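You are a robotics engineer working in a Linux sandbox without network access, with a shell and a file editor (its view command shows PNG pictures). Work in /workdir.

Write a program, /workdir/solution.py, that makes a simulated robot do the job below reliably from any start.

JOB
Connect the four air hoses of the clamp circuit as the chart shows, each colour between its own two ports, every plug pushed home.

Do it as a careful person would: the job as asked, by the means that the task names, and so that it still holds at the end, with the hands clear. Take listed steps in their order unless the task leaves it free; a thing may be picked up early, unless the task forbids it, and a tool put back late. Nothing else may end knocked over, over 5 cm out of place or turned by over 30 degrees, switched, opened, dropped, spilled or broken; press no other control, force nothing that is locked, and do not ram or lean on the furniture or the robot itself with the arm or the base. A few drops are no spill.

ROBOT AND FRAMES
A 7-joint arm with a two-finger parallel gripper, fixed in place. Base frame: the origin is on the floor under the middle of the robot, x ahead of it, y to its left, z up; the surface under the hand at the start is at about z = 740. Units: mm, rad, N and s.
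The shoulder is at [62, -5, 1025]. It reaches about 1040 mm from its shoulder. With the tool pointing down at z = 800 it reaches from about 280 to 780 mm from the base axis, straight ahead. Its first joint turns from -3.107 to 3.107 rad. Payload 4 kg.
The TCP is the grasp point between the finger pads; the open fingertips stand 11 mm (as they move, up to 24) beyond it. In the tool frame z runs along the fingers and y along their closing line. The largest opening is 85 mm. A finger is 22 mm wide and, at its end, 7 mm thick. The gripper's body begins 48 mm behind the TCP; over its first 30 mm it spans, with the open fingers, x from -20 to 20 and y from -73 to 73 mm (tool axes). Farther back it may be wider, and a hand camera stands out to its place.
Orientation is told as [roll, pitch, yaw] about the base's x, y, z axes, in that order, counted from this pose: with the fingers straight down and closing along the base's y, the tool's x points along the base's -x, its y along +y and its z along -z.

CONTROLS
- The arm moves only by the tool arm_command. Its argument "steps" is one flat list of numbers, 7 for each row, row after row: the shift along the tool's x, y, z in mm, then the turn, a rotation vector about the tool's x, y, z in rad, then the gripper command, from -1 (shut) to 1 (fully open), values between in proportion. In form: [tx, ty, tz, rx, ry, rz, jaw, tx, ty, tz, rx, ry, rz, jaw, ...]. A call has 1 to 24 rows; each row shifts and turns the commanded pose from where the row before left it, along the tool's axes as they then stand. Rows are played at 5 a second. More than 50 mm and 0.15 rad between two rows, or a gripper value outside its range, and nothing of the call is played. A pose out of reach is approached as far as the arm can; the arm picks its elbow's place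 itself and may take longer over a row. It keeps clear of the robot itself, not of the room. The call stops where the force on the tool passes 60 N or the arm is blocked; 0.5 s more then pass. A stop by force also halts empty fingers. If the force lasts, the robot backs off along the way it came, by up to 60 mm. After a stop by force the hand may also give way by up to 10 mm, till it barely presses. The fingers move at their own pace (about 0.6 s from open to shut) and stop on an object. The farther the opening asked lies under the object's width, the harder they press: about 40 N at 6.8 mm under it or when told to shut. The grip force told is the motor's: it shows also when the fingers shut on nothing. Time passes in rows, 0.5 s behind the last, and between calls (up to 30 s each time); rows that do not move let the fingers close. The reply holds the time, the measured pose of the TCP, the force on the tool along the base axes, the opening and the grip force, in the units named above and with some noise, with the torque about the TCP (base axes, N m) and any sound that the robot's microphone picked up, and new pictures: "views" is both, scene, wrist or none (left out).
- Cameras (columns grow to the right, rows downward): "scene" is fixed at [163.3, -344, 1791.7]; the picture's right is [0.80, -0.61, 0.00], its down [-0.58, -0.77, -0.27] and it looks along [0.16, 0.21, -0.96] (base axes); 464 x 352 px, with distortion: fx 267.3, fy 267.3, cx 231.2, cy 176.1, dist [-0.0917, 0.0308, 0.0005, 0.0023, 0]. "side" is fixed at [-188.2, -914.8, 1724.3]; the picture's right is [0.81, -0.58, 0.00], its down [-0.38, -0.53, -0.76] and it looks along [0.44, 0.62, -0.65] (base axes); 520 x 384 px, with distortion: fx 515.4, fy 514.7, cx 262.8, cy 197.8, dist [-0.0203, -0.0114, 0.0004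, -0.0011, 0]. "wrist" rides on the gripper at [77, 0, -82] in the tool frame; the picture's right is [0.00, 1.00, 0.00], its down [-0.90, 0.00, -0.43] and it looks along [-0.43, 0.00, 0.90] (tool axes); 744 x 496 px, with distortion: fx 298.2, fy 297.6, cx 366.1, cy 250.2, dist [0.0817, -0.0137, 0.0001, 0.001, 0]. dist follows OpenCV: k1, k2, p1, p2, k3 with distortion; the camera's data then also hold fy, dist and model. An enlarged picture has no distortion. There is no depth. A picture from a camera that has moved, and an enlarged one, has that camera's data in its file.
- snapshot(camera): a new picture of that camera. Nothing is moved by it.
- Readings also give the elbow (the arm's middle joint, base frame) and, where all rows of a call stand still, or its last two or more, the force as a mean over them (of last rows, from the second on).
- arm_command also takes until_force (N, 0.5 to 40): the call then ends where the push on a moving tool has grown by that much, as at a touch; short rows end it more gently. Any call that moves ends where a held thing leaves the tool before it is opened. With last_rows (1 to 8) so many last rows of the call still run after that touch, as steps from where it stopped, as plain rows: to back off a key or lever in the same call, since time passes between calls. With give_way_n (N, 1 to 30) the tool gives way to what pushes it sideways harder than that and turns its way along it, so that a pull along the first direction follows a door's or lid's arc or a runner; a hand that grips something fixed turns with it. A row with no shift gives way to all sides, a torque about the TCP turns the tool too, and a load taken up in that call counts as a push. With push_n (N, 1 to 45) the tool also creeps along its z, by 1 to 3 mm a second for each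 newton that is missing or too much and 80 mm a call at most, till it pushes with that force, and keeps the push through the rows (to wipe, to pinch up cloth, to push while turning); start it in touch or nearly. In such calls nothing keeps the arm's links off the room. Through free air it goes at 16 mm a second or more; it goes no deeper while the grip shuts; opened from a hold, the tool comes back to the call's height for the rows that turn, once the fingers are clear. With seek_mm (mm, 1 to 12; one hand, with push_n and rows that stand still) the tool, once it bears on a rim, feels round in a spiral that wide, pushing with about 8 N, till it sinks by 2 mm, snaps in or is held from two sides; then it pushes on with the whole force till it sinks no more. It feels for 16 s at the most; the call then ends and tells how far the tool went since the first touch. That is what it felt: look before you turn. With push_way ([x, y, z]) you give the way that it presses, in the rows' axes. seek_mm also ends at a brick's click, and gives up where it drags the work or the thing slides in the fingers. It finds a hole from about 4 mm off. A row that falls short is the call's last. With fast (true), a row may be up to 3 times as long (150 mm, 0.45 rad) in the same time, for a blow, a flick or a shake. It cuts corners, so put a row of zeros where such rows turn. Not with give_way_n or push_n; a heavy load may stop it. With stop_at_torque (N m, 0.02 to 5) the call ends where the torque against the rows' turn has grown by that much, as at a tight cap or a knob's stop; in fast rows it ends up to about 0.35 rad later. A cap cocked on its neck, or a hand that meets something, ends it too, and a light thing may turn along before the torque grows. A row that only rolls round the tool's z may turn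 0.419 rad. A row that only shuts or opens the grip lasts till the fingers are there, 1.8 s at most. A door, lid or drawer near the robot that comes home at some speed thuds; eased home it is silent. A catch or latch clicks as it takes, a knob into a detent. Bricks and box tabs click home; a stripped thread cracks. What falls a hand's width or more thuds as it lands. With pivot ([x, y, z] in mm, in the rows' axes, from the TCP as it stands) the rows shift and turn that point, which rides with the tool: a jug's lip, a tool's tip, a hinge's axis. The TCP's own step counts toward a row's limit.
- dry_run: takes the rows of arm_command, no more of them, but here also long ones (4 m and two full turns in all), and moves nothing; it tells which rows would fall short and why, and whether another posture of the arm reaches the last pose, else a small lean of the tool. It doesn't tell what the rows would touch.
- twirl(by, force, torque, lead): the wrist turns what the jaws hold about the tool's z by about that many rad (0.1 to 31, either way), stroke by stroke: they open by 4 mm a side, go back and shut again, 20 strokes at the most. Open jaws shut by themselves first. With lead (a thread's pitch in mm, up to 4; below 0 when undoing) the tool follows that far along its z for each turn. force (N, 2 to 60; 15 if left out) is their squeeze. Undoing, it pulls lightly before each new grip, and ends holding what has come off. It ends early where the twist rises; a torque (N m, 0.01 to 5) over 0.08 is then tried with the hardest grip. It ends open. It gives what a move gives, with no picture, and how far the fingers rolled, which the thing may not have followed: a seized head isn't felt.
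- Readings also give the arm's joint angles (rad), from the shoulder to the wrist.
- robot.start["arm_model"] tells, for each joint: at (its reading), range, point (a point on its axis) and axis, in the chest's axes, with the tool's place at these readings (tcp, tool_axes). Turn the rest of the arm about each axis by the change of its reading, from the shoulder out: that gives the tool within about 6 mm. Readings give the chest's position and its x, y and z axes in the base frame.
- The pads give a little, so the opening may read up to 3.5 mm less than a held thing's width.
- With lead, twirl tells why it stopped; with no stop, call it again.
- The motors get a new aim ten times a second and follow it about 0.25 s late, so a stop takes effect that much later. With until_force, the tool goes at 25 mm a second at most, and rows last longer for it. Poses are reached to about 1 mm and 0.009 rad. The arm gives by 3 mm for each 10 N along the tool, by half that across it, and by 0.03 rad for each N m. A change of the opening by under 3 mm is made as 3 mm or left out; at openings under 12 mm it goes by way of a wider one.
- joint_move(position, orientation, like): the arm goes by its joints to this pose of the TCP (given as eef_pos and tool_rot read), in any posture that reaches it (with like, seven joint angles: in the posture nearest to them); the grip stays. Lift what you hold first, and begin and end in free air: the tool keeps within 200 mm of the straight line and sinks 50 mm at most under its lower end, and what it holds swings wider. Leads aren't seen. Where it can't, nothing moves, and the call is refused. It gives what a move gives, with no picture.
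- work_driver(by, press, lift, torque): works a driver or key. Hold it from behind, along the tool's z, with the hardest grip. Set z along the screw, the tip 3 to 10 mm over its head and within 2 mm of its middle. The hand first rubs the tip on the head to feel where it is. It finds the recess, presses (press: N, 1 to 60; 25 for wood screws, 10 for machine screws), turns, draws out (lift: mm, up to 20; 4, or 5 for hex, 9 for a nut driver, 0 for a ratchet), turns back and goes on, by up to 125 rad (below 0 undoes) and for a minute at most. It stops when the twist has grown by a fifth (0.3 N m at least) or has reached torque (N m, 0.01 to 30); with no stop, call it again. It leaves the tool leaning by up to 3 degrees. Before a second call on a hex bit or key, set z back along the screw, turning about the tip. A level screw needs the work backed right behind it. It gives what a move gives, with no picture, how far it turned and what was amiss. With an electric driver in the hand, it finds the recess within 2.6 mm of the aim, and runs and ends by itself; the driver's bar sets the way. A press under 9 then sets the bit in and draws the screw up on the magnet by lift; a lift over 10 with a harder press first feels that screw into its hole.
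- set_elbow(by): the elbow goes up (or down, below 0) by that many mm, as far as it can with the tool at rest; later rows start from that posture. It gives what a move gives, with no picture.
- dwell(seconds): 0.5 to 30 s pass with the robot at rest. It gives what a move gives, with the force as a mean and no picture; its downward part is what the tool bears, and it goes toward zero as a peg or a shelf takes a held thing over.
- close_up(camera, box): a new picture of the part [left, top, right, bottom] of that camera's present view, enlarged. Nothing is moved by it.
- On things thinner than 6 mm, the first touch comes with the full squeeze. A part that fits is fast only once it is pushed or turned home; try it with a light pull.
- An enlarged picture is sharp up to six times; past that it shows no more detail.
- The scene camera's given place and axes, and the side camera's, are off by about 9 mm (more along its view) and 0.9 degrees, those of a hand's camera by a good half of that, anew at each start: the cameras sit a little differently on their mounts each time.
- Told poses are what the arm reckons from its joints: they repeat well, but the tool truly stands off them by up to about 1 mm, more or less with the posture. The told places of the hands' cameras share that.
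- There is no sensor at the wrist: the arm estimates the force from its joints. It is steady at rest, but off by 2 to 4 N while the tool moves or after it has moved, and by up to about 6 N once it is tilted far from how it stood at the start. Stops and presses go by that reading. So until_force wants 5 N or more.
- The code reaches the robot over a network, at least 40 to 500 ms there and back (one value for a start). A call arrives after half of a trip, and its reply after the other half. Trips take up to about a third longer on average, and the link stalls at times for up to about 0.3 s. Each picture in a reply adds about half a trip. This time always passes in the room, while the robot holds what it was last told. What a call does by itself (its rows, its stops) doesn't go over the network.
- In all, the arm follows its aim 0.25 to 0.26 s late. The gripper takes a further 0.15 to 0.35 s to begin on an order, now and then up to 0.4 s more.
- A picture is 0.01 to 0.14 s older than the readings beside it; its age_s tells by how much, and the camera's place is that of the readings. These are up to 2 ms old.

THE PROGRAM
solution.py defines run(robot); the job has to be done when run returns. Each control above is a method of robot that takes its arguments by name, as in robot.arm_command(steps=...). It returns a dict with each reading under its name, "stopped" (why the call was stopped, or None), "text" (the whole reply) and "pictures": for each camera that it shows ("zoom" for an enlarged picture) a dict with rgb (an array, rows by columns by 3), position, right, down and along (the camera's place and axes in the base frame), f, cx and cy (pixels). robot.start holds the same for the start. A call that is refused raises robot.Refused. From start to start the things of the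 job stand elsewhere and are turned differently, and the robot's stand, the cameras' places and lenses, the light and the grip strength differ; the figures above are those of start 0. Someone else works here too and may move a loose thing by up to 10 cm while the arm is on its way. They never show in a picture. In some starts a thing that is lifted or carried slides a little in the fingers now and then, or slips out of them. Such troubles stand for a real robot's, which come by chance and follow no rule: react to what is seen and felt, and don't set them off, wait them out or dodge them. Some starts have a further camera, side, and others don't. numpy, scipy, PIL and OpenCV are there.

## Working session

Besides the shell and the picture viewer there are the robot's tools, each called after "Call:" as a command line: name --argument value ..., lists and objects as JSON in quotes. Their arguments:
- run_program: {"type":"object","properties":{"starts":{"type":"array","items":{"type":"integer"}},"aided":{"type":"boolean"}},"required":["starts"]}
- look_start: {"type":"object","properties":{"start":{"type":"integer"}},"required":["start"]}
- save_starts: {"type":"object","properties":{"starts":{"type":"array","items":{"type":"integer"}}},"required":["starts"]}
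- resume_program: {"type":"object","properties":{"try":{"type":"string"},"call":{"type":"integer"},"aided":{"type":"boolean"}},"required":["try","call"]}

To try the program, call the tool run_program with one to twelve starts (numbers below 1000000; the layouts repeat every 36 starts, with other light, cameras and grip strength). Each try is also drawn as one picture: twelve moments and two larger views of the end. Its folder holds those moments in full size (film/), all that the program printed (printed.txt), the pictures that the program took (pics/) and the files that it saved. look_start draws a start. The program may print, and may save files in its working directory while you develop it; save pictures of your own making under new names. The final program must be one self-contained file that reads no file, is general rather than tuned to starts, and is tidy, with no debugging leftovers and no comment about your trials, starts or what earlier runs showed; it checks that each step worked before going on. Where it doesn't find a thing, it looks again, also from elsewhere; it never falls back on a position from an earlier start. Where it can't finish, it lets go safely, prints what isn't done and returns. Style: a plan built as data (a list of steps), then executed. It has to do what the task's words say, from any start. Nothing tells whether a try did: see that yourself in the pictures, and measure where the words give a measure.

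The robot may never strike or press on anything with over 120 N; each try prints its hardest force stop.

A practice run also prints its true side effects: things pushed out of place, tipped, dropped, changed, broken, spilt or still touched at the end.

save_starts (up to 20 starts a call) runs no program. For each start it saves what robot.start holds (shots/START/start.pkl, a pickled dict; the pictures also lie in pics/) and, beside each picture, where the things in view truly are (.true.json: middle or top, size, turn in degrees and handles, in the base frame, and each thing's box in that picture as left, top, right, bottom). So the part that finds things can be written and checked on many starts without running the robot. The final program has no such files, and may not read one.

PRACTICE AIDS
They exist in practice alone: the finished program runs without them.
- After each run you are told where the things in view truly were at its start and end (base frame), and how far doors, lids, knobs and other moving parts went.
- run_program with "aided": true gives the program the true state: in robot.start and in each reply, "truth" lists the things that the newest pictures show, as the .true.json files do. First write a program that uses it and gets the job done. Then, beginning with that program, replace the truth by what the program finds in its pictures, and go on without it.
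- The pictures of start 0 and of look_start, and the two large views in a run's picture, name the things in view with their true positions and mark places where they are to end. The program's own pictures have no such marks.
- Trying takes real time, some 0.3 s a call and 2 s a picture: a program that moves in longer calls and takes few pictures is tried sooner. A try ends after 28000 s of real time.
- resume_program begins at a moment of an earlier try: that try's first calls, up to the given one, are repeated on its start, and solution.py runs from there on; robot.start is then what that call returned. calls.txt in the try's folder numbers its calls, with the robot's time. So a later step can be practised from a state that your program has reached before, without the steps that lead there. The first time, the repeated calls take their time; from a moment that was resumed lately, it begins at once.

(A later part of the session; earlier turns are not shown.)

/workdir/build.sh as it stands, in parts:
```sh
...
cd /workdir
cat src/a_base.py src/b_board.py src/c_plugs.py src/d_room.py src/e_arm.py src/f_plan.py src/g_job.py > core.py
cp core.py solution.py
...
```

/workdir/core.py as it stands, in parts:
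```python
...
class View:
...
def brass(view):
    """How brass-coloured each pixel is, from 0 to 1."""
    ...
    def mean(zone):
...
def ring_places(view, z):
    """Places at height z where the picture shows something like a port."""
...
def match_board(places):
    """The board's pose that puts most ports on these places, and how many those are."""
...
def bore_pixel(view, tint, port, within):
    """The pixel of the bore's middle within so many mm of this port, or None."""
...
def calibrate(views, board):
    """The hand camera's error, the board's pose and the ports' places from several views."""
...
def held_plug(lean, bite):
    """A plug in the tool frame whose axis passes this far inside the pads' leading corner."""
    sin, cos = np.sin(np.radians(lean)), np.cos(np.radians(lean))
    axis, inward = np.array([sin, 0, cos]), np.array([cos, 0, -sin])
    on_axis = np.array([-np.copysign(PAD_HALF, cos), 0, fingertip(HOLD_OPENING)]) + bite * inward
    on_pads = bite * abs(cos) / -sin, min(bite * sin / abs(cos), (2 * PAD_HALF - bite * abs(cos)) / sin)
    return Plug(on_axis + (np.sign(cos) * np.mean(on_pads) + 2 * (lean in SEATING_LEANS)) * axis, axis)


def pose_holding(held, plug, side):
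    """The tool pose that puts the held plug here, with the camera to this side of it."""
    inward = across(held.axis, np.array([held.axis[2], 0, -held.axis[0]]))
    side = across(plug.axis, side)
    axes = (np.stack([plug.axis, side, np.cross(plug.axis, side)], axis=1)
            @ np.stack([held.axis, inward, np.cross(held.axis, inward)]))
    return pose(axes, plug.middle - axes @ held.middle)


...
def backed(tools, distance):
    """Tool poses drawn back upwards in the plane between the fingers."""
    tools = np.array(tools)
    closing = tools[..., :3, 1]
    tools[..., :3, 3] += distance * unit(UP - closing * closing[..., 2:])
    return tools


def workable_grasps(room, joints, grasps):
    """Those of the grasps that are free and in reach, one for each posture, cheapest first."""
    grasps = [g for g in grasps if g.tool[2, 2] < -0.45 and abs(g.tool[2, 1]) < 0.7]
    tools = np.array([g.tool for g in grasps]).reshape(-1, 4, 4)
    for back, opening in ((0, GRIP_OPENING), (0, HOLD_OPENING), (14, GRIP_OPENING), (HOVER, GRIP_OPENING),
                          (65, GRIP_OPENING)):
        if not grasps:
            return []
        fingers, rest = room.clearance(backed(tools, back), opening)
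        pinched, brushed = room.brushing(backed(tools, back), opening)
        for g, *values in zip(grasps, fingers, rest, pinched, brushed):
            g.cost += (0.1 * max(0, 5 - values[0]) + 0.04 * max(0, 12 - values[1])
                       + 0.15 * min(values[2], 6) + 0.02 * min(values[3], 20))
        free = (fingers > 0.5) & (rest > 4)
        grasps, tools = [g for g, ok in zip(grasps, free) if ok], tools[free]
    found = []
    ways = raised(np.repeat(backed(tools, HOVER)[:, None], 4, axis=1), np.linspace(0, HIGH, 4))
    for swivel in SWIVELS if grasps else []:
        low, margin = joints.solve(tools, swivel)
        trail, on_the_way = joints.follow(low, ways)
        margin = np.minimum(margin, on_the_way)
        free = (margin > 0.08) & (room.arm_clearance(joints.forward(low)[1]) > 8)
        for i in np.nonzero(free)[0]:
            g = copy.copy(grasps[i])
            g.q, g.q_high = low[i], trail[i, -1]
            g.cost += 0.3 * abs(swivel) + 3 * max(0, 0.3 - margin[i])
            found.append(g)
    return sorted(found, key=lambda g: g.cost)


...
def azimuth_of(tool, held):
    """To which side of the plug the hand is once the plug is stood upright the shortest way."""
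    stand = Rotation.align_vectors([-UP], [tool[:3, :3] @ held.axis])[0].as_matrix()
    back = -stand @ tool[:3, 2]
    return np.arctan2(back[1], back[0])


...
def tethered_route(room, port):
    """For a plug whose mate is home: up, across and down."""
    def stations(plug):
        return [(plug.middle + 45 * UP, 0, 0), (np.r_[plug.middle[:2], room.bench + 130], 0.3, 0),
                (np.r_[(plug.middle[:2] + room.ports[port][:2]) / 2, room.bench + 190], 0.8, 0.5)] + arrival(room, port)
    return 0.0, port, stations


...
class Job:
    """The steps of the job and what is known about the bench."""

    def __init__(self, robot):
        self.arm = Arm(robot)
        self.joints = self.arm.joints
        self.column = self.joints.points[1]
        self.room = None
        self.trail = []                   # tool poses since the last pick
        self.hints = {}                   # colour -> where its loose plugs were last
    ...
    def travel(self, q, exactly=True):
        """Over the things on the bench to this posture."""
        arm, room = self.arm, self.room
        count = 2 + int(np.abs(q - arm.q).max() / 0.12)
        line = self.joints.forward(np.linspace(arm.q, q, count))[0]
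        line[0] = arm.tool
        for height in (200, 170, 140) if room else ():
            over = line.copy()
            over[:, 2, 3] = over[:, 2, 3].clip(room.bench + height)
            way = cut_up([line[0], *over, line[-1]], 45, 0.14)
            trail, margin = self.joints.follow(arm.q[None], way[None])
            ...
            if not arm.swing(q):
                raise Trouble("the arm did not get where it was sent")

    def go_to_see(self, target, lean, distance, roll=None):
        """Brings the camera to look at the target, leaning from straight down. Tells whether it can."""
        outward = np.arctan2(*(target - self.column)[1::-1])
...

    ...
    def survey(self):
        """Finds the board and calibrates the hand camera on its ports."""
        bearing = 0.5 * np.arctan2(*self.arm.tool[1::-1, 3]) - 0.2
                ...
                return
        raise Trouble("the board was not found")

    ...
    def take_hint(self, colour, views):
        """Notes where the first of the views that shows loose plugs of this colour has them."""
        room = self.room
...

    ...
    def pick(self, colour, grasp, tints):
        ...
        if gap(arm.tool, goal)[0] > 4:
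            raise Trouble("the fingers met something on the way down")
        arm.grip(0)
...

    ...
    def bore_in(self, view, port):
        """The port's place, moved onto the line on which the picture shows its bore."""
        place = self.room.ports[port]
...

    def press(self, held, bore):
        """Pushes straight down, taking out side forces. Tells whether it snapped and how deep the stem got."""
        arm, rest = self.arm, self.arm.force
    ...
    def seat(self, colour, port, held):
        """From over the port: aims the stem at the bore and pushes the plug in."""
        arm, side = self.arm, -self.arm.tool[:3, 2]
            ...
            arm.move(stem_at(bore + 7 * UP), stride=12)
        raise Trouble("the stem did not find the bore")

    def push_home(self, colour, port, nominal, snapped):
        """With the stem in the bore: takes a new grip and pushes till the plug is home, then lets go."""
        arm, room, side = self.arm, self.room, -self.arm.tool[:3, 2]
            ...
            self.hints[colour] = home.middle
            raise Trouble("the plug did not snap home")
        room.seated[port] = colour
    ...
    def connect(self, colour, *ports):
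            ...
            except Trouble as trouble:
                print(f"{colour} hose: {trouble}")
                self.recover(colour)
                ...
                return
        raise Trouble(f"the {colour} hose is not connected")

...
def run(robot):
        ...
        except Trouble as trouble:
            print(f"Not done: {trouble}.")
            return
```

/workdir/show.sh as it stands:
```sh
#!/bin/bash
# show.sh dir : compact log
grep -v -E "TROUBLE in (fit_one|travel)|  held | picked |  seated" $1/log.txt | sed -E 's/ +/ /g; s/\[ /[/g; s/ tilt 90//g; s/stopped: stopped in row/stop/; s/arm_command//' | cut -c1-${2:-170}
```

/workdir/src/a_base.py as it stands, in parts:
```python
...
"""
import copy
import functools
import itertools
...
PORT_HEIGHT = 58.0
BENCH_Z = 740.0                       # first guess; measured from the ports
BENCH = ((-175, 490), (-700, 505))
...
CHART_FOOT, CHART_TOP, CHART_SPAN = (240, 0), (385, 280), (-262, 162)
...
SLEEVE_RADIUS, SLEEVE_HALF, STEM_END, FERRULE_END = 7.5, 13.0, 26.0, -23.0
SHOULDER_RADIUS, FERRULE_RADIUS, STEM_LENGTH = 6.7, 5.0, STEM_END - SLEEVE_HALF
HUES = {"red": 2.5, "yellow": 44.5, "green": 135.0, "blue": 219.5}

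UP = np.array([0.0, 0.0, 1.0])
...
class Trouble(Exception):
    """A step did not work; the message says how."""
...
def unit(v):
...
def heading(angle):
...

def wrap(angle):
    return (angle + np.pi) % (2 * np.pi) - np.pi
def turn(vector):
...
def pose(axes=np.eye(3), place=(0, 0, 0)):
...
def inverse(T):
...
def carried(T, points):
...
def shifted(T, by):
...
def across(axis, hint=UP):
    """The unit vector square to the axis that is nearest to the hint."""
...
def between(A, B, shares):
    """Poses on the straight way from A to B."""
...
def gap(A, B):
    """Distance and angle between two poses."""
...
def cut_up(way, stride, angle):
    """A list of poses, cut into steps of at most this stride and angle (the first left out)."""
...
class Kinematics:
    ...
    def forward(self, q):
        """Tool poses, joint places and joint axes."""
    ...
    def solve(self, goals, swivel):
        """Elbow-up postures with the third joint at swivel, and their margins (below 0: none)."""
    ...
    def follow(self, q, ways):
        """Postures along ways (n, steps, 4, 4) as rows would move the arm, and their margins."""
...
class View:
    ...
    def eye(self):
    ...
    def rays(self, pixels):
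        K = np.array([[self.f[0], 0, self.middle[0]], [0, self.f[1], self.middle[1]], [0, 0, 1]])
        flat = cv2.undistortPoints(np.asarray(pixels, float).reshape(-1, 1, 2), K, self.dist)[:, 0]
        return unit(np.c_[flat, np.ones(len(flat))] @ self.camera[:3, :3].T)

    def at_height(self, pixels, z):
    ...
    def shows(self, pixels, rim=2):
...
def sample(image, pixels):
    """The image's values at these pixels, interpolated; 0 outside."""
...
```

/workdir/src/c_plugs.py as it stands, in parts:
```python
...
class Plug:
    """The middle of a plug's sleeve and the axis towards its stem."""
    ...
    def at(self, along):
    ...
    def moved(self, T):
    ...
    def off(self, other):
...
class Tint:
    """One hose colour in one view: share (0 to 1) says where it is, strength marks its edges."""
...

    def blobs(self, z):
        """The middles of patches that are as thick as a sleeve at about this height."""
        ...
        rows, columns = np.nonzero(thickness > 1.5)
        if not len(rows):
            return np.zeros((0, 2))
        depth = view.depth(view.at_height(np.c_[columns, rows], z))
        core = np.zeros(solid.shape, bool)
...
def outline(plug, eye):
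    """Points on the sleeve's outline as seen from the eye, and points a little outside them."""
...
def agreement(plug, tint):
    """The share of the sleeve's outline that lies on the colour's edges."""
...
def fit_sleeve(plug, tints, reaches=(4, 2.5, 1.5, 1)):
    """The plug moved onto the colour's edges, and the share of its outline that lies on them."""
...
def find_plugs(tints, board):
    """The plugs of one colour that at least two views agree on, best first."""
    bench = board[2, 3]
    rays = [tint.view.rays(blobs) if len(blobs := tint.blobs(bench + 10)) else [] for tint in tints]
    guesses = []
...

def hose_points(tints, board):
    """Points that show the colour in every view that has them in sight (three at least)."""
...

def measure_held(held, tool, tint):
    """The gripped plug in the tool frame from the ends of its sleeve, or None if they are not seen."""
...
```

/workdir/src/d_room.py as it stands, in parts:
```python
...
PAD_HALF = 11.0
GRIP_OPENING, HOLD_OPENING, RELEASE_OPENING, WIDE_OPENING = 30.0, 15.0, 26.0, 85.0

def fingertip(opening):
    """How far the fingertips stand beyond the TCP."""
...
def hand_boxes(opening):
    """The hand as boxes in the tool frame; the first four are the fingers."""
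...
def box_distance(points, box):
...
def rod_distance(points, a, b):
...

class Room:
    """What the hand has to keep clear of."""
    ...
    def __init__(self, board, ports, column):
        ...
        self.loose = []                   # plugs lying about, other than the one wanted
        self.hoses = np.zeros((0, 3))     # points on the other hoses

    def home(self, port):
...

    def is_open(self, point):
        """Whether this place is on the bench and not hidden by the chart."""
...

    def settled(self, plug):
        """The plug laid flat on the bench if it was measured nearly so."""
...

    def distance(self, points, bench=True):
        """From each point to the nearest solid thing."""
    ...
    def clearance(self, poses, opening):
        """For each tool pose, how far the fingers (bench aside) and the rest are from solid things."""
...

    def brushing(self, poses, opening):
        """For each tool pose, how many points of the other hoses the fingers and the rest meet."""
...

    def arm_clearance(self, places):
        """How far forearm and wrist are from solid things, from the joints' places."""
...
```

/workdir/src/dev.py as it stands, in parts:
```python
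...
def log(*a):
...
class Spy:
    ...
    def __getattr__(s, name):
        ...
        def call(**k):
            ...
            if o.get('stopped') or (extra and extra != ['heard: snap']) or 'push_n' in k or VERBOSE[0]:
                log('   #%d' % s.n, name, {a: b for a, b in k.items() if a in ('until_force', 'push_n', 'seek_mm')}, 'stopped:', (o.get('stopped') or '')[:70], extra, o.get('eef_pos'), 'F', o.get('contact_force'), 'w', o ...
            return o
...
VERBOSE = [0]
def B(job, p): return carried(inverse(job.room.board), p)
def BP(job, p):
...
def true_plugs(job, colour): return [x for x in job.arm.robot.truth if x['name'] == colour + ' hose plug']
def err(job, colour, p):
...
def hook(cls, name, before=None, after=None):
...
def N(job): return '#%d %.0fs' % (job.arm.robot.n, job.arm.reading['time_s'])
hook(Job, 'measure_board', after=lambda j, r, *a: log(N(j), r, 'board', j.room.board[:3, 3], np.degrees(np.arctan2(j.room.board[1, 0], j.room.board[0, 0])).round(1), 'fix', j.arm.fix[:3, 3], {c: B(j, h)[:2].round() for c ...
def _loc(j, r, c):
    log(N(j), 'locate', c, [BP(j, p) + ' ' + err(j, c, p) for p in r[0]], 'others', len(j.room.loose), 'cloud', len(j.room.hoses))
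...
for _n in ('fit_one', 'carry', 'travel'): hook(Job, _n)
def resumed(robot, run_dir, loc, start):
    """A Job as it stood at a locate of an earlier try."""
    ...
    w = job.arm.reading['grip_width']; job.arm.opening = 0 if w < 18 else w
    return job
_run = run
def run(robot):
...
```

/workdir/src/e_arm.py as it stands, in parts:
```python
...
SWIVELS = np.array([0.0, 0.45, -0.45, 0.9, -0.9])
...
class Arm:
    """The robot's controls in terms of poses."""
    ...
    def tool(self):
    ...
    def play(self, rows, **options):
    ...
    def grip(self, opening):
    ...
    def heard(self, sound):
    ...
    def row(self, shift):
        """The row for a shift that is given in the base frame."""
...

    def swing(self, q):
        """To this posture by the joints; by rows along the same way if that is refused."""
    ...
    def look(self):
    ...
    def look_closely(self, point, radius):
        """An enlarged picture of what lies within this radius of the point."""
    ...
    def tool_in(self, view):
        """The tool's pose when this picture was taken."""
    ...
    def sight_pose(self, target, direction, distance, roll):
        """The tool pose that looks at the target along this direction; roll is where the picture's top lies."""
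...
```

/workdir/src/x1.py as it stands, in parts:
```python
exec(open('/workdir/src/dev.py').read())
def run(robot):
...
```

View /workdir/v/a.png

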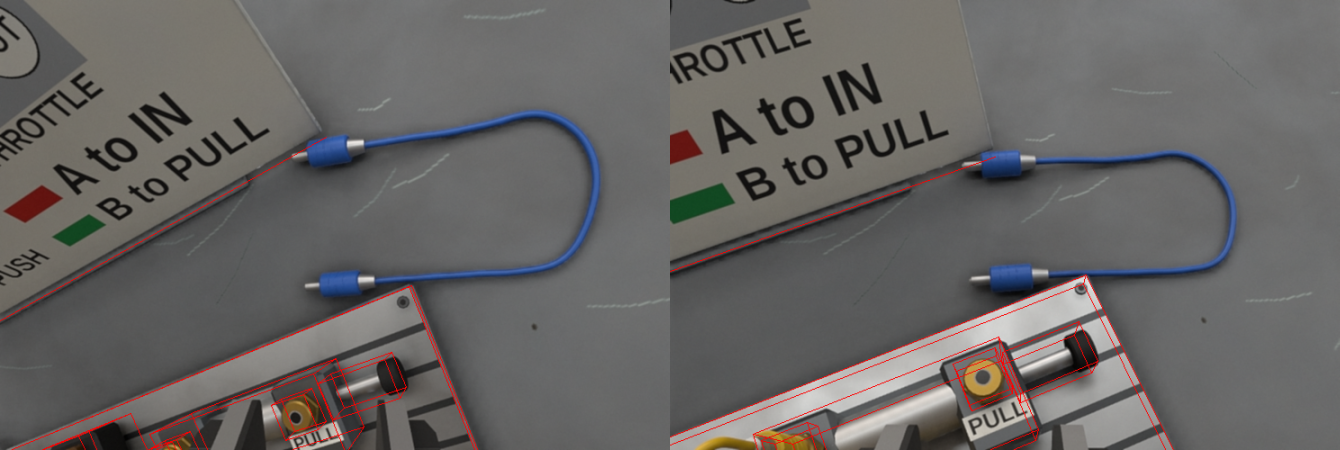

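```bash
cd /workdir; cp -r src src_v1; python3 - <<'E'
import re
def sub(path, old, new):
    s=open(path).read(); assert s.count(old)==1,(path,old[:50],s.count(old)); open(path,'w').write(s.replace(old,new))
a='src/a_base.py'
sub(a,'import copy\nimport functools','import collections\nimport copy\nimport functools')
sub(a,'HUES = {','HOSE_RADIUS, HOSE_LENGTH = 2.5, 290.0\nHUES = {')
sub(a,'''def wrap(angle):''','''def bearing(vector):
    return np.arctan2(vector[1], vector[0])


def wrap(angle):''')
c='src/c_plugs.py'
s=open(c).read()
i=s.index('def hose_points'); j=s.index('def measure_held')
s=s[:i]+'''def thinned(points):
    """One of the points for each cube of 4 mm."""
    return points[np.unique(np.round(points / 4), axis=0, return_index=True)[1]]


def hose_points(tints, board):
    """Points that show the colour in all of the views."""
    shares = [(tint.view, cv2.GaussianBlur(tint.share, (0, 0), 1.5)) for tint in tints]
    clouds = [np.zeros((0, 3))]
    for tint in tints:
        if len(pixels := tint.ridge()):
            low, high = (tint.view.at_height(pixels, board[2, 3] + z) for z in (-5, 165))
            points = np.linspace(low, high, 170, axis=1)
            votes = np.min([sample(share, view.pixels(points)) for view, share in shares], axis=0)
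            votes = ndimage.gaussian_filter1d(votes, 2, axis=1, mode="constant") * np.linspace(1, 0.9, 170)
            clouds.append(points[np.arange(len(points)), votes.argmax(axis=1)][votes.max(axis=1) > 0.35])
    return thinned(np.concatenate(clouds))


def stretches(cloud):
    """The middles and directions of the places where the points lie in a line."""
    found = []
    for point in cloud:
        near = cloud[np.linalg.norm(cloud - point, axis=1) < 14]
        middle = near.mean(axis=0)
        if len(near) > 4 and all(np.linalg.norm(middle - other) > 12 for other, _ in found):
            _, spread, axes = np.linalg.svd(near - middle)
            if spread[1] < 0.25 * spread[0]:
                found.append((middle, axes[0]))
    return found


'''+s[j:]
s=s.replace('''    def blobs(self, z):''','''    def ridge(self):
        """Pixels along the middle of the coloured lines."""
        thickness = cv2.distanceTransform((self.share > 0.5).astype(np.uint8), cv2.DIST_L2, cv2.DIST_MASK_PRECISE)
        rows, columns = np.nonzero((thickness >= cv2.dilate(thickness, np.ones((3, 3))) - 0.5) & (thickness > 0))
        return np.c_[columns, rows][::1 + len(rows) // 1500]

    def blobs(self, z):''')
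open(c,'w').write(s)
sub(a,'''        flat = cv2.undistortPoints(''','''        if not len(pixels):
            return np.zeros((0, 3))
        flat = cv2.undistortPoints(''')
sub(a,'''        K = np.array([[self.f[0], 0, self.middle[0]], [0, self.f[1], self.middle[1]], [0, 0, 1]])
        if not len(pixels):
            return np.zeros((0, 3))
''','''        if not len(pixels):
            return np.zeros((0, 3))
        K = np.array([[self.f[0], 0, self.middle[0]], [0, self.f[1], self.middle[1]], [0, 0, 1]])
''')
sub(c,'''[tint.view.rays(blobs) if len(blobs := tint.blobs(bench + 10)) else [] for tint in tints]''','''[tint.view.rays(tint.blobs(bench + 10)) for tint in tints]''')
sub(c,'''        if not len(rows):
            return np.zeros((0, 2))
        depth''','''        depth''')
e='src/e_arm.py'
s=open(e).read(); i=s.index('    def settle'); j=s.index('    def swing'); open(e,'w').write(s[:i]+s[j:])
d='src/d_room.py'
sub(d,'GRIP_OPENING, HOLD_OPENING, RELEASE_OPENING, WIDE_OPENING = 30.0, 15.0, 26.0, 85.0','HOLD_OPENING, GRIP_OPENING, WIDE_OPENING = 15.0, 25.0, 85.0')
s=open(d).read(); i=s.index('    def brushing'); j=s.index('    def arm_clearance'); s=s[:i]+s[j:]
s=s.replace('''class Room:''','''def brushing(cloud, poses, opening):
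    """For each tool pose, how many of these hose points the fingers and the rest of the hand meet."""
    cloud = cloud[box_distance(cloud, list(zip(poses[:, :3, 3].min(axis=0), poses[:, :3, 3].max(axis=0)))) < 190]
    local = np.einsum("nji,nkj->nki", poses[:, :3, :3], cloud - poses[:, None, :3, 3])
    local[..., 1] = np.abs(local[..., 1])
    fingers = ((-PAD_HALF, PAD_HALF), (8, opening / 2 + 8), (-12, fingertip(opening)))
    rest = np.min([box_distance(local, box) for box in hand_boxes(opening)[4:] if box[1][1] > 0], axis=0)
    return (box_distance(local, fingers) < 3).sum(axis=1), (rest < 2).sum(axis=1)


class Room:''')
s=s.replace('''        self.hoses = np.zeros((0, 3))     # points on the other hoses
''','''        self.hoses = {colour: np.zeros((0, 3)) for colour in HUES}

    def cloud(self, but=None):
        """The points on all hoses but this one."""
        return np.concatenate([points for colour, points in self.hoses.items() if colour != but])
''')
i=s.index('    def is_open'); j=s.index('    def distance')
s=s[:i]+'''    def is_open(self, points, rim=-30):
        """Whether these places are on the bench, this far from its edges, and not hidden by the chart."""
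        x, y, _ = np.moveaxis(carried(inverse(self.board), points), -1, 0)
        on_chart = (x > CHART_FOOT[0]) & (y > CHART_SPAN[0] - 40) & (y < CHART_SPAN[1] + 40)
        return (box_distance(np.stack([x, y], axis=-1), BENCH) < -rim) & ~on_chart

    def settled(self, plug, radius=SLEEVE_RADIUS):
        """The plug laid flat on the bench if it was measured nearly so."""
        if plug.middle[2] - self.bench - radius > 2 or abs(plug.axis[2]) > 0.17:
            return plug
        return Plug(np.r_[plug.middle[:2], self.bench + radius], plug.axis * [1, 1, 0])

'''+s[j:]
open(d,'w').write(s)
E
cat > src/f_plan.py <<'E'
# ------------------------------------------------------------------ planning
HOVER, HIGH = 32.0, 110.0                 # the last look before a grasp; the way down to it
LEAN_COSTS = {35: 0.0, 45: 0.1, 55: 0.6, 70: 0.2, 90: 0.0, 110: 0.2}   # degrees between fingers and plug
SEATING_LEANS = (35, 45, 55)
AZIMUTHS = np.radians(np.arange(-180, 180, 15))
HANG, HANG_OUT = 250.0, 70.0              # how far a free plug hangs under its upright mate, and away from the hand
TOUCHDOWN = 205.0                         # how far from its mate's port that plug is set down
LANDINGS = [(185, 0, 0), (160, 0, 0), (175, 0.15, 0.4), (175, -0.15, -0.4), (175, 0.1, -0.3), (175, -0.1, 0.3)]
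SPOTS = [*itertools.product((-105, 185), range(-420, 330, 45)),        # free bench round the board
         *itertools.product((-50, 5, 60, 115), (-420, -375, -330, 235, 280, 325))]
OVER_PORT = 45.0                          # a carried plug arrives this far over its home
LEG = 5                                   # poses for each leg of a way

# The tool's way from the grasp on; the port it ends at, if any; where a loose plug will then lie.
Move = collections.namedtuple("Move", "way grasp port spot")
# A route for a plug: stations(plug, azimuth of the hand); outward is the bearing of its loose mate, if any.
Route = collections.namedtuple("Route", "cost port stations spot outward")


def held_plug(lean, bite):
    """A plug in the tool frame whose axis passes this far inside the pads' leading corner."""
    sin, cos = np.sin(np.radians(lean)), np.cos(np.radians(lean))
    axis, inward = np.array([sin, 0, cos]), np.array([cos, 0, -sin])
    on_axis = np.array([-np.copysign(PAD_HALF, cos), 0, fingertip(HOLD_OPENING)]) + bite * inward
    on_pads = bite * abs(cos) / -sin, min(bite * sin / abs(cos), (2 * PAD_HALF - bite * abs(cos)) / sin)
    return Plug(on_axis + (np.sign(cos) * np.mean(on_pads) + 2 * (lean in SEATING_LEANS)) * axis, axis)


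def pose_holding(held, plug, side):
    """The tool pose that puts the held plug here, with the camera to this side of it."""
    inward = across(held.axis, np.array([held.axis[2], 0, -held.axis[0]]))
    side = across(plug.axis, side)
    axes = (np.stack([plug.axis, side, np.cross(plug.axis, side)], axis=1)
            @ np.stack([held.axis, inward, np.cross(held.axis, inward)]))
    return pose(axes, plug.middle - axes @ held.middle)


class Grasp:
    """A way to take a plug, or its hose stub mm behind it; side is where the camera is."""

    def __init__(self, plug, lean, bite, side, stub=0.0):
        self.plug, self.side, self.stub, self.held = plug, side, stub, held_plug(lean, bite)
        self.tool = pose_holding(self.held, plug, side)
        self.cost = 0.05 * (10 - bite) + LEAN_COSTS[lean] + 0.5 * abs(self.tool[2, 1]) + stub / 100
        self.q = self.q_high = None


def sides_of(plug):
    """Directions square to the plug from which a hand can come down on it."""
    top, rolls = across(plug.axis), AZIMUTHS[:, None]
    sides = np.cos(rolls) * top + np.sin(rolls) * np.cross(plug.axis, top)
    return sides[np.abs(np.cross(sides, plug.axis)[:, 2]) < 0.6]


def raised(poses, height):
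    poses = np.array(poses)
    poses[..., 2, 3] += height
    return poses


def backed(tools, distance):
    """Tool poses drawn back upwards in the plane between the fingers."""
    tools = np.array(tools)
    closing = tools[..., :3, 1]
    tools[..., :3, 3] += distance * unit(UP - closing * closing[..., 2:])
    return tools


def azimuth_of(tool, held):
    """To which side of the plug the hand is once the plug is stood upright the shortest way."""
    stand = Rotation.align_vectors([-UP], [tool[:3, :3] @ held.axis])[0].as_matrix()
    return bearing(-stand @ tool[:3, 2])


def carry_way(grasp, route, azimuth, swing):
    """Tool poses that take the held plug through the route's stations.

    A station is a place for the plug, how far it is upright by then and how far it is swung."""
    stand = Rotation.align_vectors([-UP], [grasp.plug.axis])[0].as_rotvec()
    stations = [(grasp.plug.middle, 0, 0), (grasp.plug.middle + 45 * UP, 0, 0), *route.stations(grasp.plug, azimuth)]
    table = np.array([[*place, upright, swung] for place, upright, swung in stations])
    table = np.concatenate([np.linspace(a, b, LEG + 1)[1:] for a, b in zip(table, table[1:])])
    way = np.tile(np.eye(4), (len(table), 1, 1))
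    way[:, :3, :3] = turn(table[:, 4:] * swing * UP) @ turn(table[:, 3:4] * stand) @ grasp.tool[:3, :3]
    way[:, :3, 3] = table[:, :3] - way[:, :3, :3] @ grasp.held.middle
    return way


class Planner:
    """Grasps and ways for one hose. It shuns what it has tried since the last plug went home."""

    def __init__(self, room, joints, colour, ports):
        self.room, self.joints, self.colour, self.ports = room, joints, colour, ports
        self.forget()

    def forget(self):
        self.rounds = 0                   # plans asked for
        self.taken = []                   # grasps
        self.laid = []                    # spots
        self.seatings = []                # ports and the hand's azimuth there

    @property
    def free_ports(self):
        return [port for port in self.ports if port not in self.room.seated]

    @property
    def anchor(self):
        """Where the hose leaves its seated plug, or None."""
        return next((self.room.home(port).at(FERRULE_END) for port in self.ports if port in self.room.seated), None)

    def next_move(self, plugs):
        """Seats one of the loose plugs; else lays one where it is easier to take; else drags the hose there."""
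        self.rounds += 1
        fresh = [plug for plug in plugs if sum(plug.off(g.plug)[0] < 10 for g in self.taken) < 2]
        move = (self.seating(self.plug_grasps(fresh, plugs, SEATING_LEANS))
                or self.shifting(self.plug_grasps(fresh, plugs, LEAN_COSTS))
                or self.shifting(self.hose_grasps(plugs)))
        if move is None:
            raise Trouble("it lies where it cannot be taken")
        self.taken.append(move.grasp)
        if move.port:
            self.seatings.append((move.port, bearing(-move.way[-1, :3, 2])))
        else:
            self.laid.append(move.spot)
        return move

    # ---- grasps
    def workable(self, grasps, cloud):
        """Those of the grasps that are free and in reach, one for each posture, cheapest first."""
        room, joints = self.room, self.joints
        grasps = [g for g in grasps if g.tool[2, 2] < -0.45]
        tools = np.array([g.tool for g in grasps]).reshape(-1, 4, 4)
        for back, opening in ((0, GRIP_OPENING), (0, HOLD_OPENING), (14, GRIP_OPENING), (HOVER, GRIP_OPENING),
                              (65, GRIP_OPENING)):
            if not grasps:
                return []
            fingers, rest = room.clearance(backed(tools, back), opening)
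            pinched, brushed = brushing(cloud, backed(tools, back), opening)
            costs = (0.06 * (5 - fingers).clip(0) + 0.03 * (12 - rest).clip(0)
                     + 0.25 * pinched.clip(0, 4) + 0.02 * brushed.clip(0, 15))
            for g, cost in zip(grasps, costs):
                g.cost += cost
            free = (fingers > 0.5) & (rest > 4)
            grasps, tools = list(itertools.compress(grasps, free)), tools[free]
        found = []
        ways = raised(np.repeat(backed(tools, HOVER)[:, None], 4, axis=1), np.linspace(0, HIGH, 4))
        for swivel in SWIVELS if grasps else []:
            low, margin = joints.solve(tools, swivel)
            trail, on_the_way = joints.follow(low, ways)
            margin = np.minimum(margin, on_the_way)
            free = (margin > 0.08) & (room.arm_clearance(joints.forward(low)[1]) > 8)
            for i in np.nonzero(free)[0]:
                g = copy.copy(grasps[i])
                g.q, g.q_high = low[i], trail[i, -1]
                g.cost += 0.3 * abs(swivel) + 3 * max(0, 0.3 - margin[i])
                found.append(g)
        return sorted(found, key=lambda g: g.cost)

    def acceptable(self, grasps, others):
        """The workable grasps, with these plugs in the way too; the more rounds, the less choosy."""
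        for g in grasps:
            g.cost += sum(far < 10 and turned < 0.35 for far, turned in (gap(g.tool, old.tool) for old in self.taken))
        loose, self.room.loose = self.room.loose, self.room.loose + others
        grasps = self.workable(grasps, self.room.cloud())
        self.room.loose = loose
        return [g for g in grasps if g.cost < 1.5 + 0.5 * self.rounds + g.stub / 100]

    def plug_grasps(self, wanted, plugs, leans):
        grasps = []
        for plug in wanted:
            grasps += self.acceptable([Grasp(plug, *how) for how in itertools.product(leans, (7, 10), sides_of(plug))],
                                      [mate for mate in plugs if mate is not plug])
        return sorted(grasps, key=lambda g: g.cost)

    def hose_grasps(self, plugs):
        """Grasps on the hose near a loose plug, or near where it runs out of sight."""
        cloud, anchor, grasps = self.room.hoses[self.colour], self.anchor, []
        if not len(cloud):
            return []
        farthest = cloud[np.linalg.norm(cloud - (cloud.mean(axis=0) if anchor is None else anchor), axis=1).argmax()]
        ends = [plug.at(FERRULE_END) for plug in plugs] or [farthest]
        for middle, direction in stretches(cloud):
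            to_end = min((end - middle for end in ends), key=np.linalg.norm)
            hold = self.room.settled(Plug(middle, direction * np.copysign(1, direction @ to_end)), HOSE_RADIUS)
            stub = np.linalg.norm(to_end) - FERRULE_END + (0 if plugs else 30)
            if 40 < stub < 170:
                grasps += [Grasp(hold, *how, stub) for how in itertools.product((70, 90, 110), (2, 7), sides_of(hold))]
        return self.acceptable(grasps, plugs)

    def ease(self, plugs):
        """For each of these lying plugs, the cost of the best plain leaning grasp (3 if there is none)."""
        costs = {id(plug): 3.0 for plug in plugs}
        grasps = [Grasp(plug, lean, 7, UP) for plug in plugs for lean in (35, 45)]
        for g in self.workable(grasps, self.room.cloud(but=self.colour)):
            costs[id(g.plug)] = min(costs[id(g.plug)], g.cost)
        return np.array(list(costs.values()))

    def clutter(self, a, b):
        """A cost for the other hoses round the line from a to b."""
        return 0.03 * min(30, np.sum(rod_distance(self.room.cloud(but=self.colour), a, b) < 40))

    def first_workable(self, options):
        """Of (cost, function for the way, move) the cheapest that the arm can follow without touching anything."""
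        room, joints = self.room, self.joints
        options = sorted(options, key=lambda option: option[0])
        for start in range(0, min(len(options), 2000), 100):
            costs, makers, moves = zip(*options[start:start + 100])
            ways = np.array([make() for make in makers])
            trails, margins = joints.follow(np.array([move.grasp.q for move in moves]), ways)
            for i in np.argsort(costs + 3 * (0.3 - margins).clip(0)):
                if margins[i] > 0.08 and room.arm_clearance(joints.forward(trails[i])[1]).min() > 8:
                    fingers, rest = room.clearance(ways[i, 2:-3], HOLD_OPENING)
                    if fingers.min() > 1 and rest.min() > 5:
                        return moves[i]._replace(way=ways[i])
        return None

    # ---- to a port
    def seat_costs(self, held, port):
        """What it costs to push the held plug home with the hand at each azimuth (inf: no room)."""
        room, cloud = self.room, self.room.cloud(but=self.colour)
        tools = np.array([pose_holding(held, room.home(port), heading(a)) for a in AZIMUTHS])
        cost = np.zeros(len(tools))
        for height, back, opening in ((-2, 0, HOLD_OPENING), (0, 0, GRIP_OPENING), (0, 25, GRIP_OPENING),
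                                      (25, 0, HOLD_OPENING)):
            poses = raised(tools, height)
            poses[:, :3, 3] -= back * poses[:, :3, 2]
            fingers, rest = room.clearance(poses, opening)
            pinched, brushed = brushing(cloud, poses, opening)
            cost += 0.06 * (12 - rest).clip(0) + 0.15 * pinched.clip(0, 6) + 0.03 * brushed.clip(0, 20)
            cost[(fingers < -4) | (rest < 5)] = np.inf
        over = room.home(port).at(-10)
        cost += [0.1 * min(5, np.sum(rod_distance(cloud, over, over + 125 * heading(a)) < 25)) for a in AZIMUTHS]
        for old_port, azimuth in self.seatings:
            cost += (old_port == port) & (np.abs(wrap(AZIMUTHS - azimuth)) < 0.5)
        return cost

    def arrival(self, port, height):
        home = self.room.home(port).middle
        return [(home + height * UP, 1, 1), (home + OVER_PORT * UP, 1, 1), (home, 1, 1)]

    def tethered_stations(self, port, plug, _):
        """For a plug whose mate is home: up, across and down."""
        bench, halfway = self.room.bench, (plug.middle + self.room.ports[port]) / 2
        return [(np.r_[plug.middle[:2], max(bench + 130, plug.middle[2] + 55)], 0.3, 0),
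                (np.r_[halfway[:2], bench + 190], 0.8, 0.5), *self.arrival(port, 110)]

    def laying_stations(self, port, tip, early, swung, plug, azimuth):
        """Up till the mate hangs free (early: how far along by then), across, down with it at tip, and to the port."""
        start, foot = (np.r_[place[:2], self.room.bench] for place in (plug.middle, self.room.ports[port]))
        down = tip + HANG_OUT * heading(azimuth)
        return [(start + 0.3 * early * (down - start) + 200 * UP, 0.4, 0.2 * swung),
                (start + early * (down - start) + (HANG + 150) * UP, 0.8, swung), (down + (HANG + 150) * UP, 1, 0.9),
                (down + HANG * UP, 1, 1), ((down + foot) / 2 + 190 * UP, 1, 1), *self.arrival(port, 75)]

    def laying_routes(self):
        """For a free hose: routes on which its other plug comes to lie on the bench, easy to take."""
        room, ranked = self.room, []
        for port in self.ports:
            foot = np.r_[room.ports[port][:2], room.bench]
            angles = [a for a in np.radians(np.arange(0, 360, 10)) if room.is_open(foot + TOUCHDOWN * heading(a), 32)
                      and room.distance(foot + np.outer((165, TOUCHDOWN), heading(a)), False).min() > 30]
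            mates = [Plug(foot + far * heading(a + aside) + SLEEVE_RADIUS * UP, heading(a + turned))
                     for a in angles for far, aside, turned in LANDINGS]
            room.seated[port] = self.colour
            costs = self.ease(mates).reshape(-1, len(LANDINGS)).mean(axis=1)
            del room.seated[port]
            for a, cost, spot in zip(angles, costs, mates[::len(LANDINGS)]):
                ranked.append((cost + self.clutter(spot.at(-110), spot.at(30)), port, a, spot, foot))
        routes = []
        for cost, port, angle, spot, foot in sorted(ranked, key=lambda entry: entry[0]):
            if all(route.port != port or abs(wrap(route.outward - angle)) > 0.6 for route in routes):
                for extra, early, swung in ((0, 0, 0), (0.1, 0, 0.6), (0.3, 0.5, 0.6)):
                    stations = functools.partial(self.laying_stations, port, foot + TOUCHDOWN * heading(angle), early, swung)
                    routes.append(Route(cost + extra, port, stations, spot, angle))
        return routes

    def seating(self, grasps):
        """The cheapest move that takes a plug to a free port."""
        if not grasps:
            return None
        routes = self.laying_routes() if self.anchor is None else [
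            Route(0.0, port, functools.partial(self.tethered_stations, port), None, None) for port in self.free_ports]
        options, known = [], {}
        for grasp, route in itertools.product(grasps[:14], routes):
            key = (route.port, *grasp.held.middle)
            if key not in known:
                known[key] = self.seat_costs(grasp.held, route.port)
            outward = bearing(self.anchor - self.room.ports[route.port]) if route.outward is None else route.outward
            costs = known[key] + grasp.cost + route.cost + 0.8 * (np.cos(AZIMUTHS - outward) + 0.35).clip(0)
            shortest = wrap(AZIMUTHS - azimuth_of(grasp.tool, grasp.held))
            for azimuth, cost, short in zip(AZIMUTHS, costs, shortest):
                for swing in (short, short - np.copysign(2 * np.pi, short)):
                    if np.isfinite(cost) and abs(swing) < 4:
                        options.append((cost + 0.15 * abs(swing), functools.partial(carry_way, grasp, route, azimuth, swing),
                                        Move(None, grasp, route.port, route.spot)))
        return self.first_workable(options)

    # ---- to a better place on the bench
    def shift_way(self, grasp, spot):
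        """Tool poses that lay a plug on the spot: stem first if it is held itself, else trailing its hose."""
        level = Rotation.align_vectors([unit(grasp.plug.axis * [1, 1, 0])], [grasp.plug.axis])[0].as_matrix()
        axes = turn(wrap(bearing(spot.axis) - bearing(grasp.plug.axis)) * UP) @ level @ grasp.tool[:3, :3]
        laid, top = pose(axes, spot.at(-grasp.stub) - axes @ grasp.held.middle), 125 + 0.8 * grasp.stub
        way = [grasp.tool, backed(grasp.tool, 45), raised(grasp.tool, max(55, top - grasp.plug.middle[2] + spot.middle[2]))]
        if grasp.stub:
            ahead = shifted(laid, (grasp.stub + 25) * spot.axis)
            way += [raised(ahead, top), raised(ahead, grasp.stub + 20), raised(laid, 20), raised(laid, 8)]
        else:
            way += [shifted(laid, top * UP - 50 * spot.axis), raised(laid, 30), raised(laid, 1.5)]
        way = np.concatenate([between(A, B, np.arange(1, LEG + 1) / LEG) for A, B in zip(way, way[1:])])
        if grasp.stub and self.anchor is not None:
            out = way[:, :3, 3] + way[:, :3, :3] @ grasp.held.middle - self.anchor
            tether = max(HOSE_LENGTH - 10 - grasp.stub, np.linalg.norm(grasp.plug.middle - self.anchor))
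            way[:, :3, 3] -= unit(out) * (np.linalg.norm(out, axis=1, keepdims=True) - tether).clip(0)
        return way

    def shifting(self, grasps):
        """The cheapest move that lays a plug where it is easy to take."""
        if not grasps:
            return None
        room, anchor = self.room, self.anchor
        spots = [Plug([x, y, SLEEVE_RADIUS], heading(a)).moved(room.board) for x, y in SPOTS for a in AZIMUTHS[::2]]
        if anchor is None:
            spots = [spot for spot in spots if spot.off(grasps[0].plug)[0] < 300]
        else:
            spots = [spot for spot in spots
                     if np.linalg.norm(out := spot.at(FERRULE_END) - anchor) < 190 and unit(out) @ spot.axis > -0.2]
        spots = [spot for spot in spots if room.distance(spot.middle[None], False)[0] >= room.REACH]
        costs, options = self.ease(spots), []
        for spot, cost in zip(spots, costs):
            beside = [c for other, c in zip(spots, costs) if other.off(spot)[0] < 1 and other.off(spot)[1] < 0.6]
            cost += np.mean(beside) + self.clutter(spot.at(-90), spot.at(30))
            cost += 0.7 * sum(far < 50 and turned < 0.8 for far, turned in map(spot.off, self.laid))
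            for g in grasps[:8]:
                far, turned = g.plug.off(spot)
                options.append((g.cost + cost + far / 300 + 0.25 * turned, functools.partial(self.shift_way, g, spot),
                                Move(None, g, None, spot)))
        return self.first_workable(options)


E
cat > src/g_job.py <<'E'
# ------------------------------------------------------------------ the job
PUSH_LIMIT, SNAG = 48.0, 15.0             # N: the hardest push on a plug, the hardest pull on a hose
ON_SLEEVE, ON_HOSE = (12.5, 17.0), (1.0, 7.0)                          # what the opening reads
TRIES = 10                                # moves for each plug


class Job:
    """The steps of the job and what is known about the bench."""

    def __init__(self, robot):
        self.arm = Arm(robot)
        self.joints = self.arm.joints
        self.column = self.joints.points[1]
        self.room = None
        self.held = None                  # the gripped plug in the tool frame
        self.trail = []                   # tool poses since the last pick
        self.hints = {}                   # colour -> where its loose plugs were last

    # ---- getting about
    def travel(self, q, exactly=True):
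        """Over the things on the bench to this posture."""
        arm, room = self.arm, self.room
        count = 2 + int(np.abs(q - arm.q).max() / 0.12)
        line = self.joints.forward(np.linspace(arm.q, q, count))[0]
        line[0] = arm.tool
        for height in (200, 170, 140) if room else ():
            over = line.copy()
            over[:, 2, 3] = over[:, 2, 3].clip(room.bench + height)
            way = cut_up([line[0], *over, line[-1]], 45, 0.14)
            trail, margin = self.joints.follow(arm.q[None], way[None])
            if (margin[0] > min(0.02, self.joints.margin(arm.q) - 0.02) and np.abs(trail[0, -1] - q).max() < 1.3
                    and np.min(room.clearance(way[2::2], arm.opening), initial=99) > 15
                    and room.arm_clearance(self.joints.forward(trail[0])[1]).min() > 8):
                arm.move(*way, stride=46)
                break
        if gap(arm.tool, line[-1])[0] > 10 or np.abs(arm.q - q).max() > (0.15 if exactly else 0.7):
            if not arm.swing(q):
                raise Trouble("the arm did not get where it was sent")

    def go_to_see(self, target, lean, distance, roll=None):
        """Brings the camera to look at the target, leaning from straight down. Tells whether it can."""
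        rolls = (bearing(target - self.column) if roll is None else roll) + np.array([0, 0.4, -0.4, 0.9, -0.9])
        for share in (1.0, 0.7, 0.4):
            direction = unit(share * np.r_[lean, 0] - UP)
            goals = np.array([self.arm.sight_pose(target, direction, distance, r) for r in rolls])
            if self.room and self.room.seated:
                goals[:, :3, 3] += np.outer((self.room.bench + 190 - goals[:, 2, 3]).clip(0), direction / direction[2])
            options = []
            for swivel in SWIVELS:
                q, margin = self.joints.solve(goals, swivel)
                cost = np.abs(rolls - rolls[0]) + abs(swivel) + 3 * (0.3 - margin).clip(0)
                options += [(cost[i], i, q[i]) for i in np.nonzero(margin > 0.08)[0]]
            for _, i, q in sorted(options, key=lambda option: option[0]):
                if not self.room or np.min(self.room.clearance(goals[i:i + 1], self.arm.opening)) > 25:
                    self.travel(q, exactly=False)
                    return True
        return False

    def withdraw(self):
        """Opens the fingers a little and takes the hand up, clear of the hoses."""
        arm = self.arm
        arm.grip(GRIP_OPENING)
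        if self.room and (rise := self.room.bench + 190 - arm.tool[2, 3]) > 0:
            arm.move(backed(arm.tool, 25), raised(arm.tool, max(30, rise)), stride=15)

    # ---- the board
    def survey(self):
        """Finds the board and calibrates the hand camera on its ports."""
        ahead = 0.5 * bearing(self.arm.tool[:3, 3]) - 0.2
        for turned, radius in itertools.product((0, -0.6, 0.6, -1.2, 1.2), (460, 600)):
            if self.go_to_see(radius * heading(ahead + turned) + BENCH_Z * UP, (0, 0), 400):
                views = [self.arm.look()]
                board, count = match_board(ring_places(views[0], BENCH_Z + PORT_HEIGHT))
                if count >= 5 and self.measure_board(board, views):
                    return
                self.room = None
        raise Trouble("the board was not found")

    def measure_board(self, board, views):
        self.room = Room(board, {}, self.column)
        for place, lean, distance, roll in SURVEY_VIEWS:
            if self.go_to_see(carried(board, place), board[:2, :2] @ lean, distance, bearing(board[:3, 0]) + roll):
                views.append(self.arm.look())
        result = calibrate(views, board)
        if result is None:
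            return False
        self.arm.fix, board, ports = result
        self.room = room = Room(board, ports, self.column)
        for view in views:
            view.camera = view.told @ self.arm.fix
        for colour in HUES:
            self.take_hint(colour, views[::-1])
            flat = np.concatenate([view.at_height(Tint(view, colour, board).ridge(), room.bench + HOSE_RADIUS)
                                   for view in views[-2:]])
            room.hoses[colour] = thinned(flat[room.is_open(flat, 10) & (room.distance(flat, False) > 15)])
        return True

    # ---- finding plugs
    def take_hint(self, colour, views):
        """Notes where the first of the views that shows loose plugs of this colour has them."""
        room = self.room
        for view in views:
            pixels = Tint(view, colour, room.board).blobs(room.bench + 10)
            for port in room.seated:
                seated = room.home(port).middle
                pixels = pixels[np.linalg.norm(pixels - view.pixels(seated), axis=1) * view.depth(seated) / view.f[0] > 13]
            places = view.at_height(pixels, room.bench + 10)
            if len(places := places[room.is_open(places)]):
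                self.hints[colour] = places[np.linalg.norm(places - places[0], axis=1) < 150].mean(axis=0)
                return True
        return False

    def observe(self, target):
        """Looks at the target from three sides and learns how the hoses lie there. Gives each colour's tints."""
        room, out, views = self.room, (target - self.column)[:2], []
        for angle in (2.1, 0, -2.1):
            lean = unit(out) * np.clip((np.linalg.norm(out) - 520) / 800, -0.3, 0.3)
            if self.go_to_see(target, lean + 0.33 * heading(bearing(out) + angle)[:2], 300):
                views.append(self.arm.look_closely(target, 150))
        tints = {colour: [Tint(view, colour, room.board) for view in views] for colour in HUES}
        for colour, cloud in room.hoses.items() if len(views) > 1 else ():
            in_sight = np.all([view.shows(view.pixels(cloud)) for view in views], axis=0)
            cloud = np.r_[cloud[~in_sight], hose_points(tints[colour], room.board)]
            room.hoses[colour] = cloud[room.is_open(cloud)]
        return tints

    def loose_plugs(self, tints):
        room = self.room
        plugs = [plug for plug in find_plugs(tints, room.board)
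                 if all(plug.off(room.home(port))[0] > 10 for port in room.seated)]
        return [room.settled(plug) for plug in plugs]

    def locate(self, colour, anchor):
        """The loose plugs of this colour, none if only its hose is seen, and the pictures' tints."""
        room = self.room
        for search in [None, None, *SEARCH_VIEWS]:
            if search and self.go_to_see(carried(room.board, search), (0, 0), 420):
                self.take_hint(colour, [self.arm.look()])
            if colour not in self.hints:
                continue
            tints = self.observe(self.hints.pop(colour))
            if plugs := self.loose_plugs(tints[colour])[:2 if anchor is None else 1]:
                self.hints[colour] = np.mean([plug.middle for plug in plugs], axis=0)
                room.loose = [plug for other in HUES if other != colour for plug in self.loose_plugs(tints[other])]
                for plug in plugs:
                    cloud = room.hoses[colour]
                    room.hoses[colour] = cloud[rod_distance(cloud, plug.at(-15), plug.at(20)) > 13]
                return plugs, tints[colour]
            if not search:
                self.take_hint(colour, [tint.view for tint in tints[colour]])
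        if anchor is not None:
            self.observe(anchor)
        if len(cloud := room.hoses[colour]) < 20:
            raise Trouble("it was not found")
        self.observe(cloud.mean(axis=0))
        return [], []

    def inspect(self, colour, ports):
        """Looks at a connected hose. A plug that is missing or stands too high counts as loose again."""
        room = self.room
        tints = self.observe(np.mean([room.ports[port] for port in ports], axis=0))[colour]
        for port in ports:
            home = room.home(port)
            plug, quality = fit_sleeve(Plug(home.at(-2), home.axis), tints)
            missing = len(tints) > 1 and all(sample(t.share, t.view.pixels(outline(home, t.view.eye)[0] * 0.7 + home.middle * 0.3)).mean() < 0.1
                                             for t in tints)
            if missing or (quality > 0.5 and plug.middle[2] - home.middle[2] > 3):
                print(f"{colour} hose: its plug is not home in {port}")
                self.hints[colour] = home.middle
                del room.seated[port]

    # ---- handling a plug
    def pick(self, colour, grasp, tints):
        """Takes the hose, or the plug after a last look from just over it."""
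        arm, room = self.arm, self.room
        arm.opening = GRIP_OPENING
        self.travel(grasp.q_high)
        if not arm.move(backed(grasp.tool, HOVER), stride=25):
            raise Trouble("the way down to it is blocked")
        if grasp.stub:
            goal = backed(grasp.tool, -2)
        else:
            close = Tint(arm.look_closely(grasp.plug.middle, 35), colour, room.board)
            plug, _ = fit_sleeve(grasp.plug, [*tints, close, close], (3, 1.5, 1))
            if agreement(plug, close) < 0.4 or plug.off(grasp.plug)[0] > 5:
                raise Trouble("the plug is not seen where it was")
            goal = pose_holding(grasp.held, room.settled(plug), grasp.side)
        arm.move(backed(goal, 14))
        arm.move(goal, stride=5, touch=8)
        if gap(arm.tool, goal)[0] > 4:
            raise Trouble("the fingers met something on the way down")
        arm.grip(0)
        self.held = grasp.held
        self.check_grip(ON_HOSE if grasp.stub else ON_SLEEVE)
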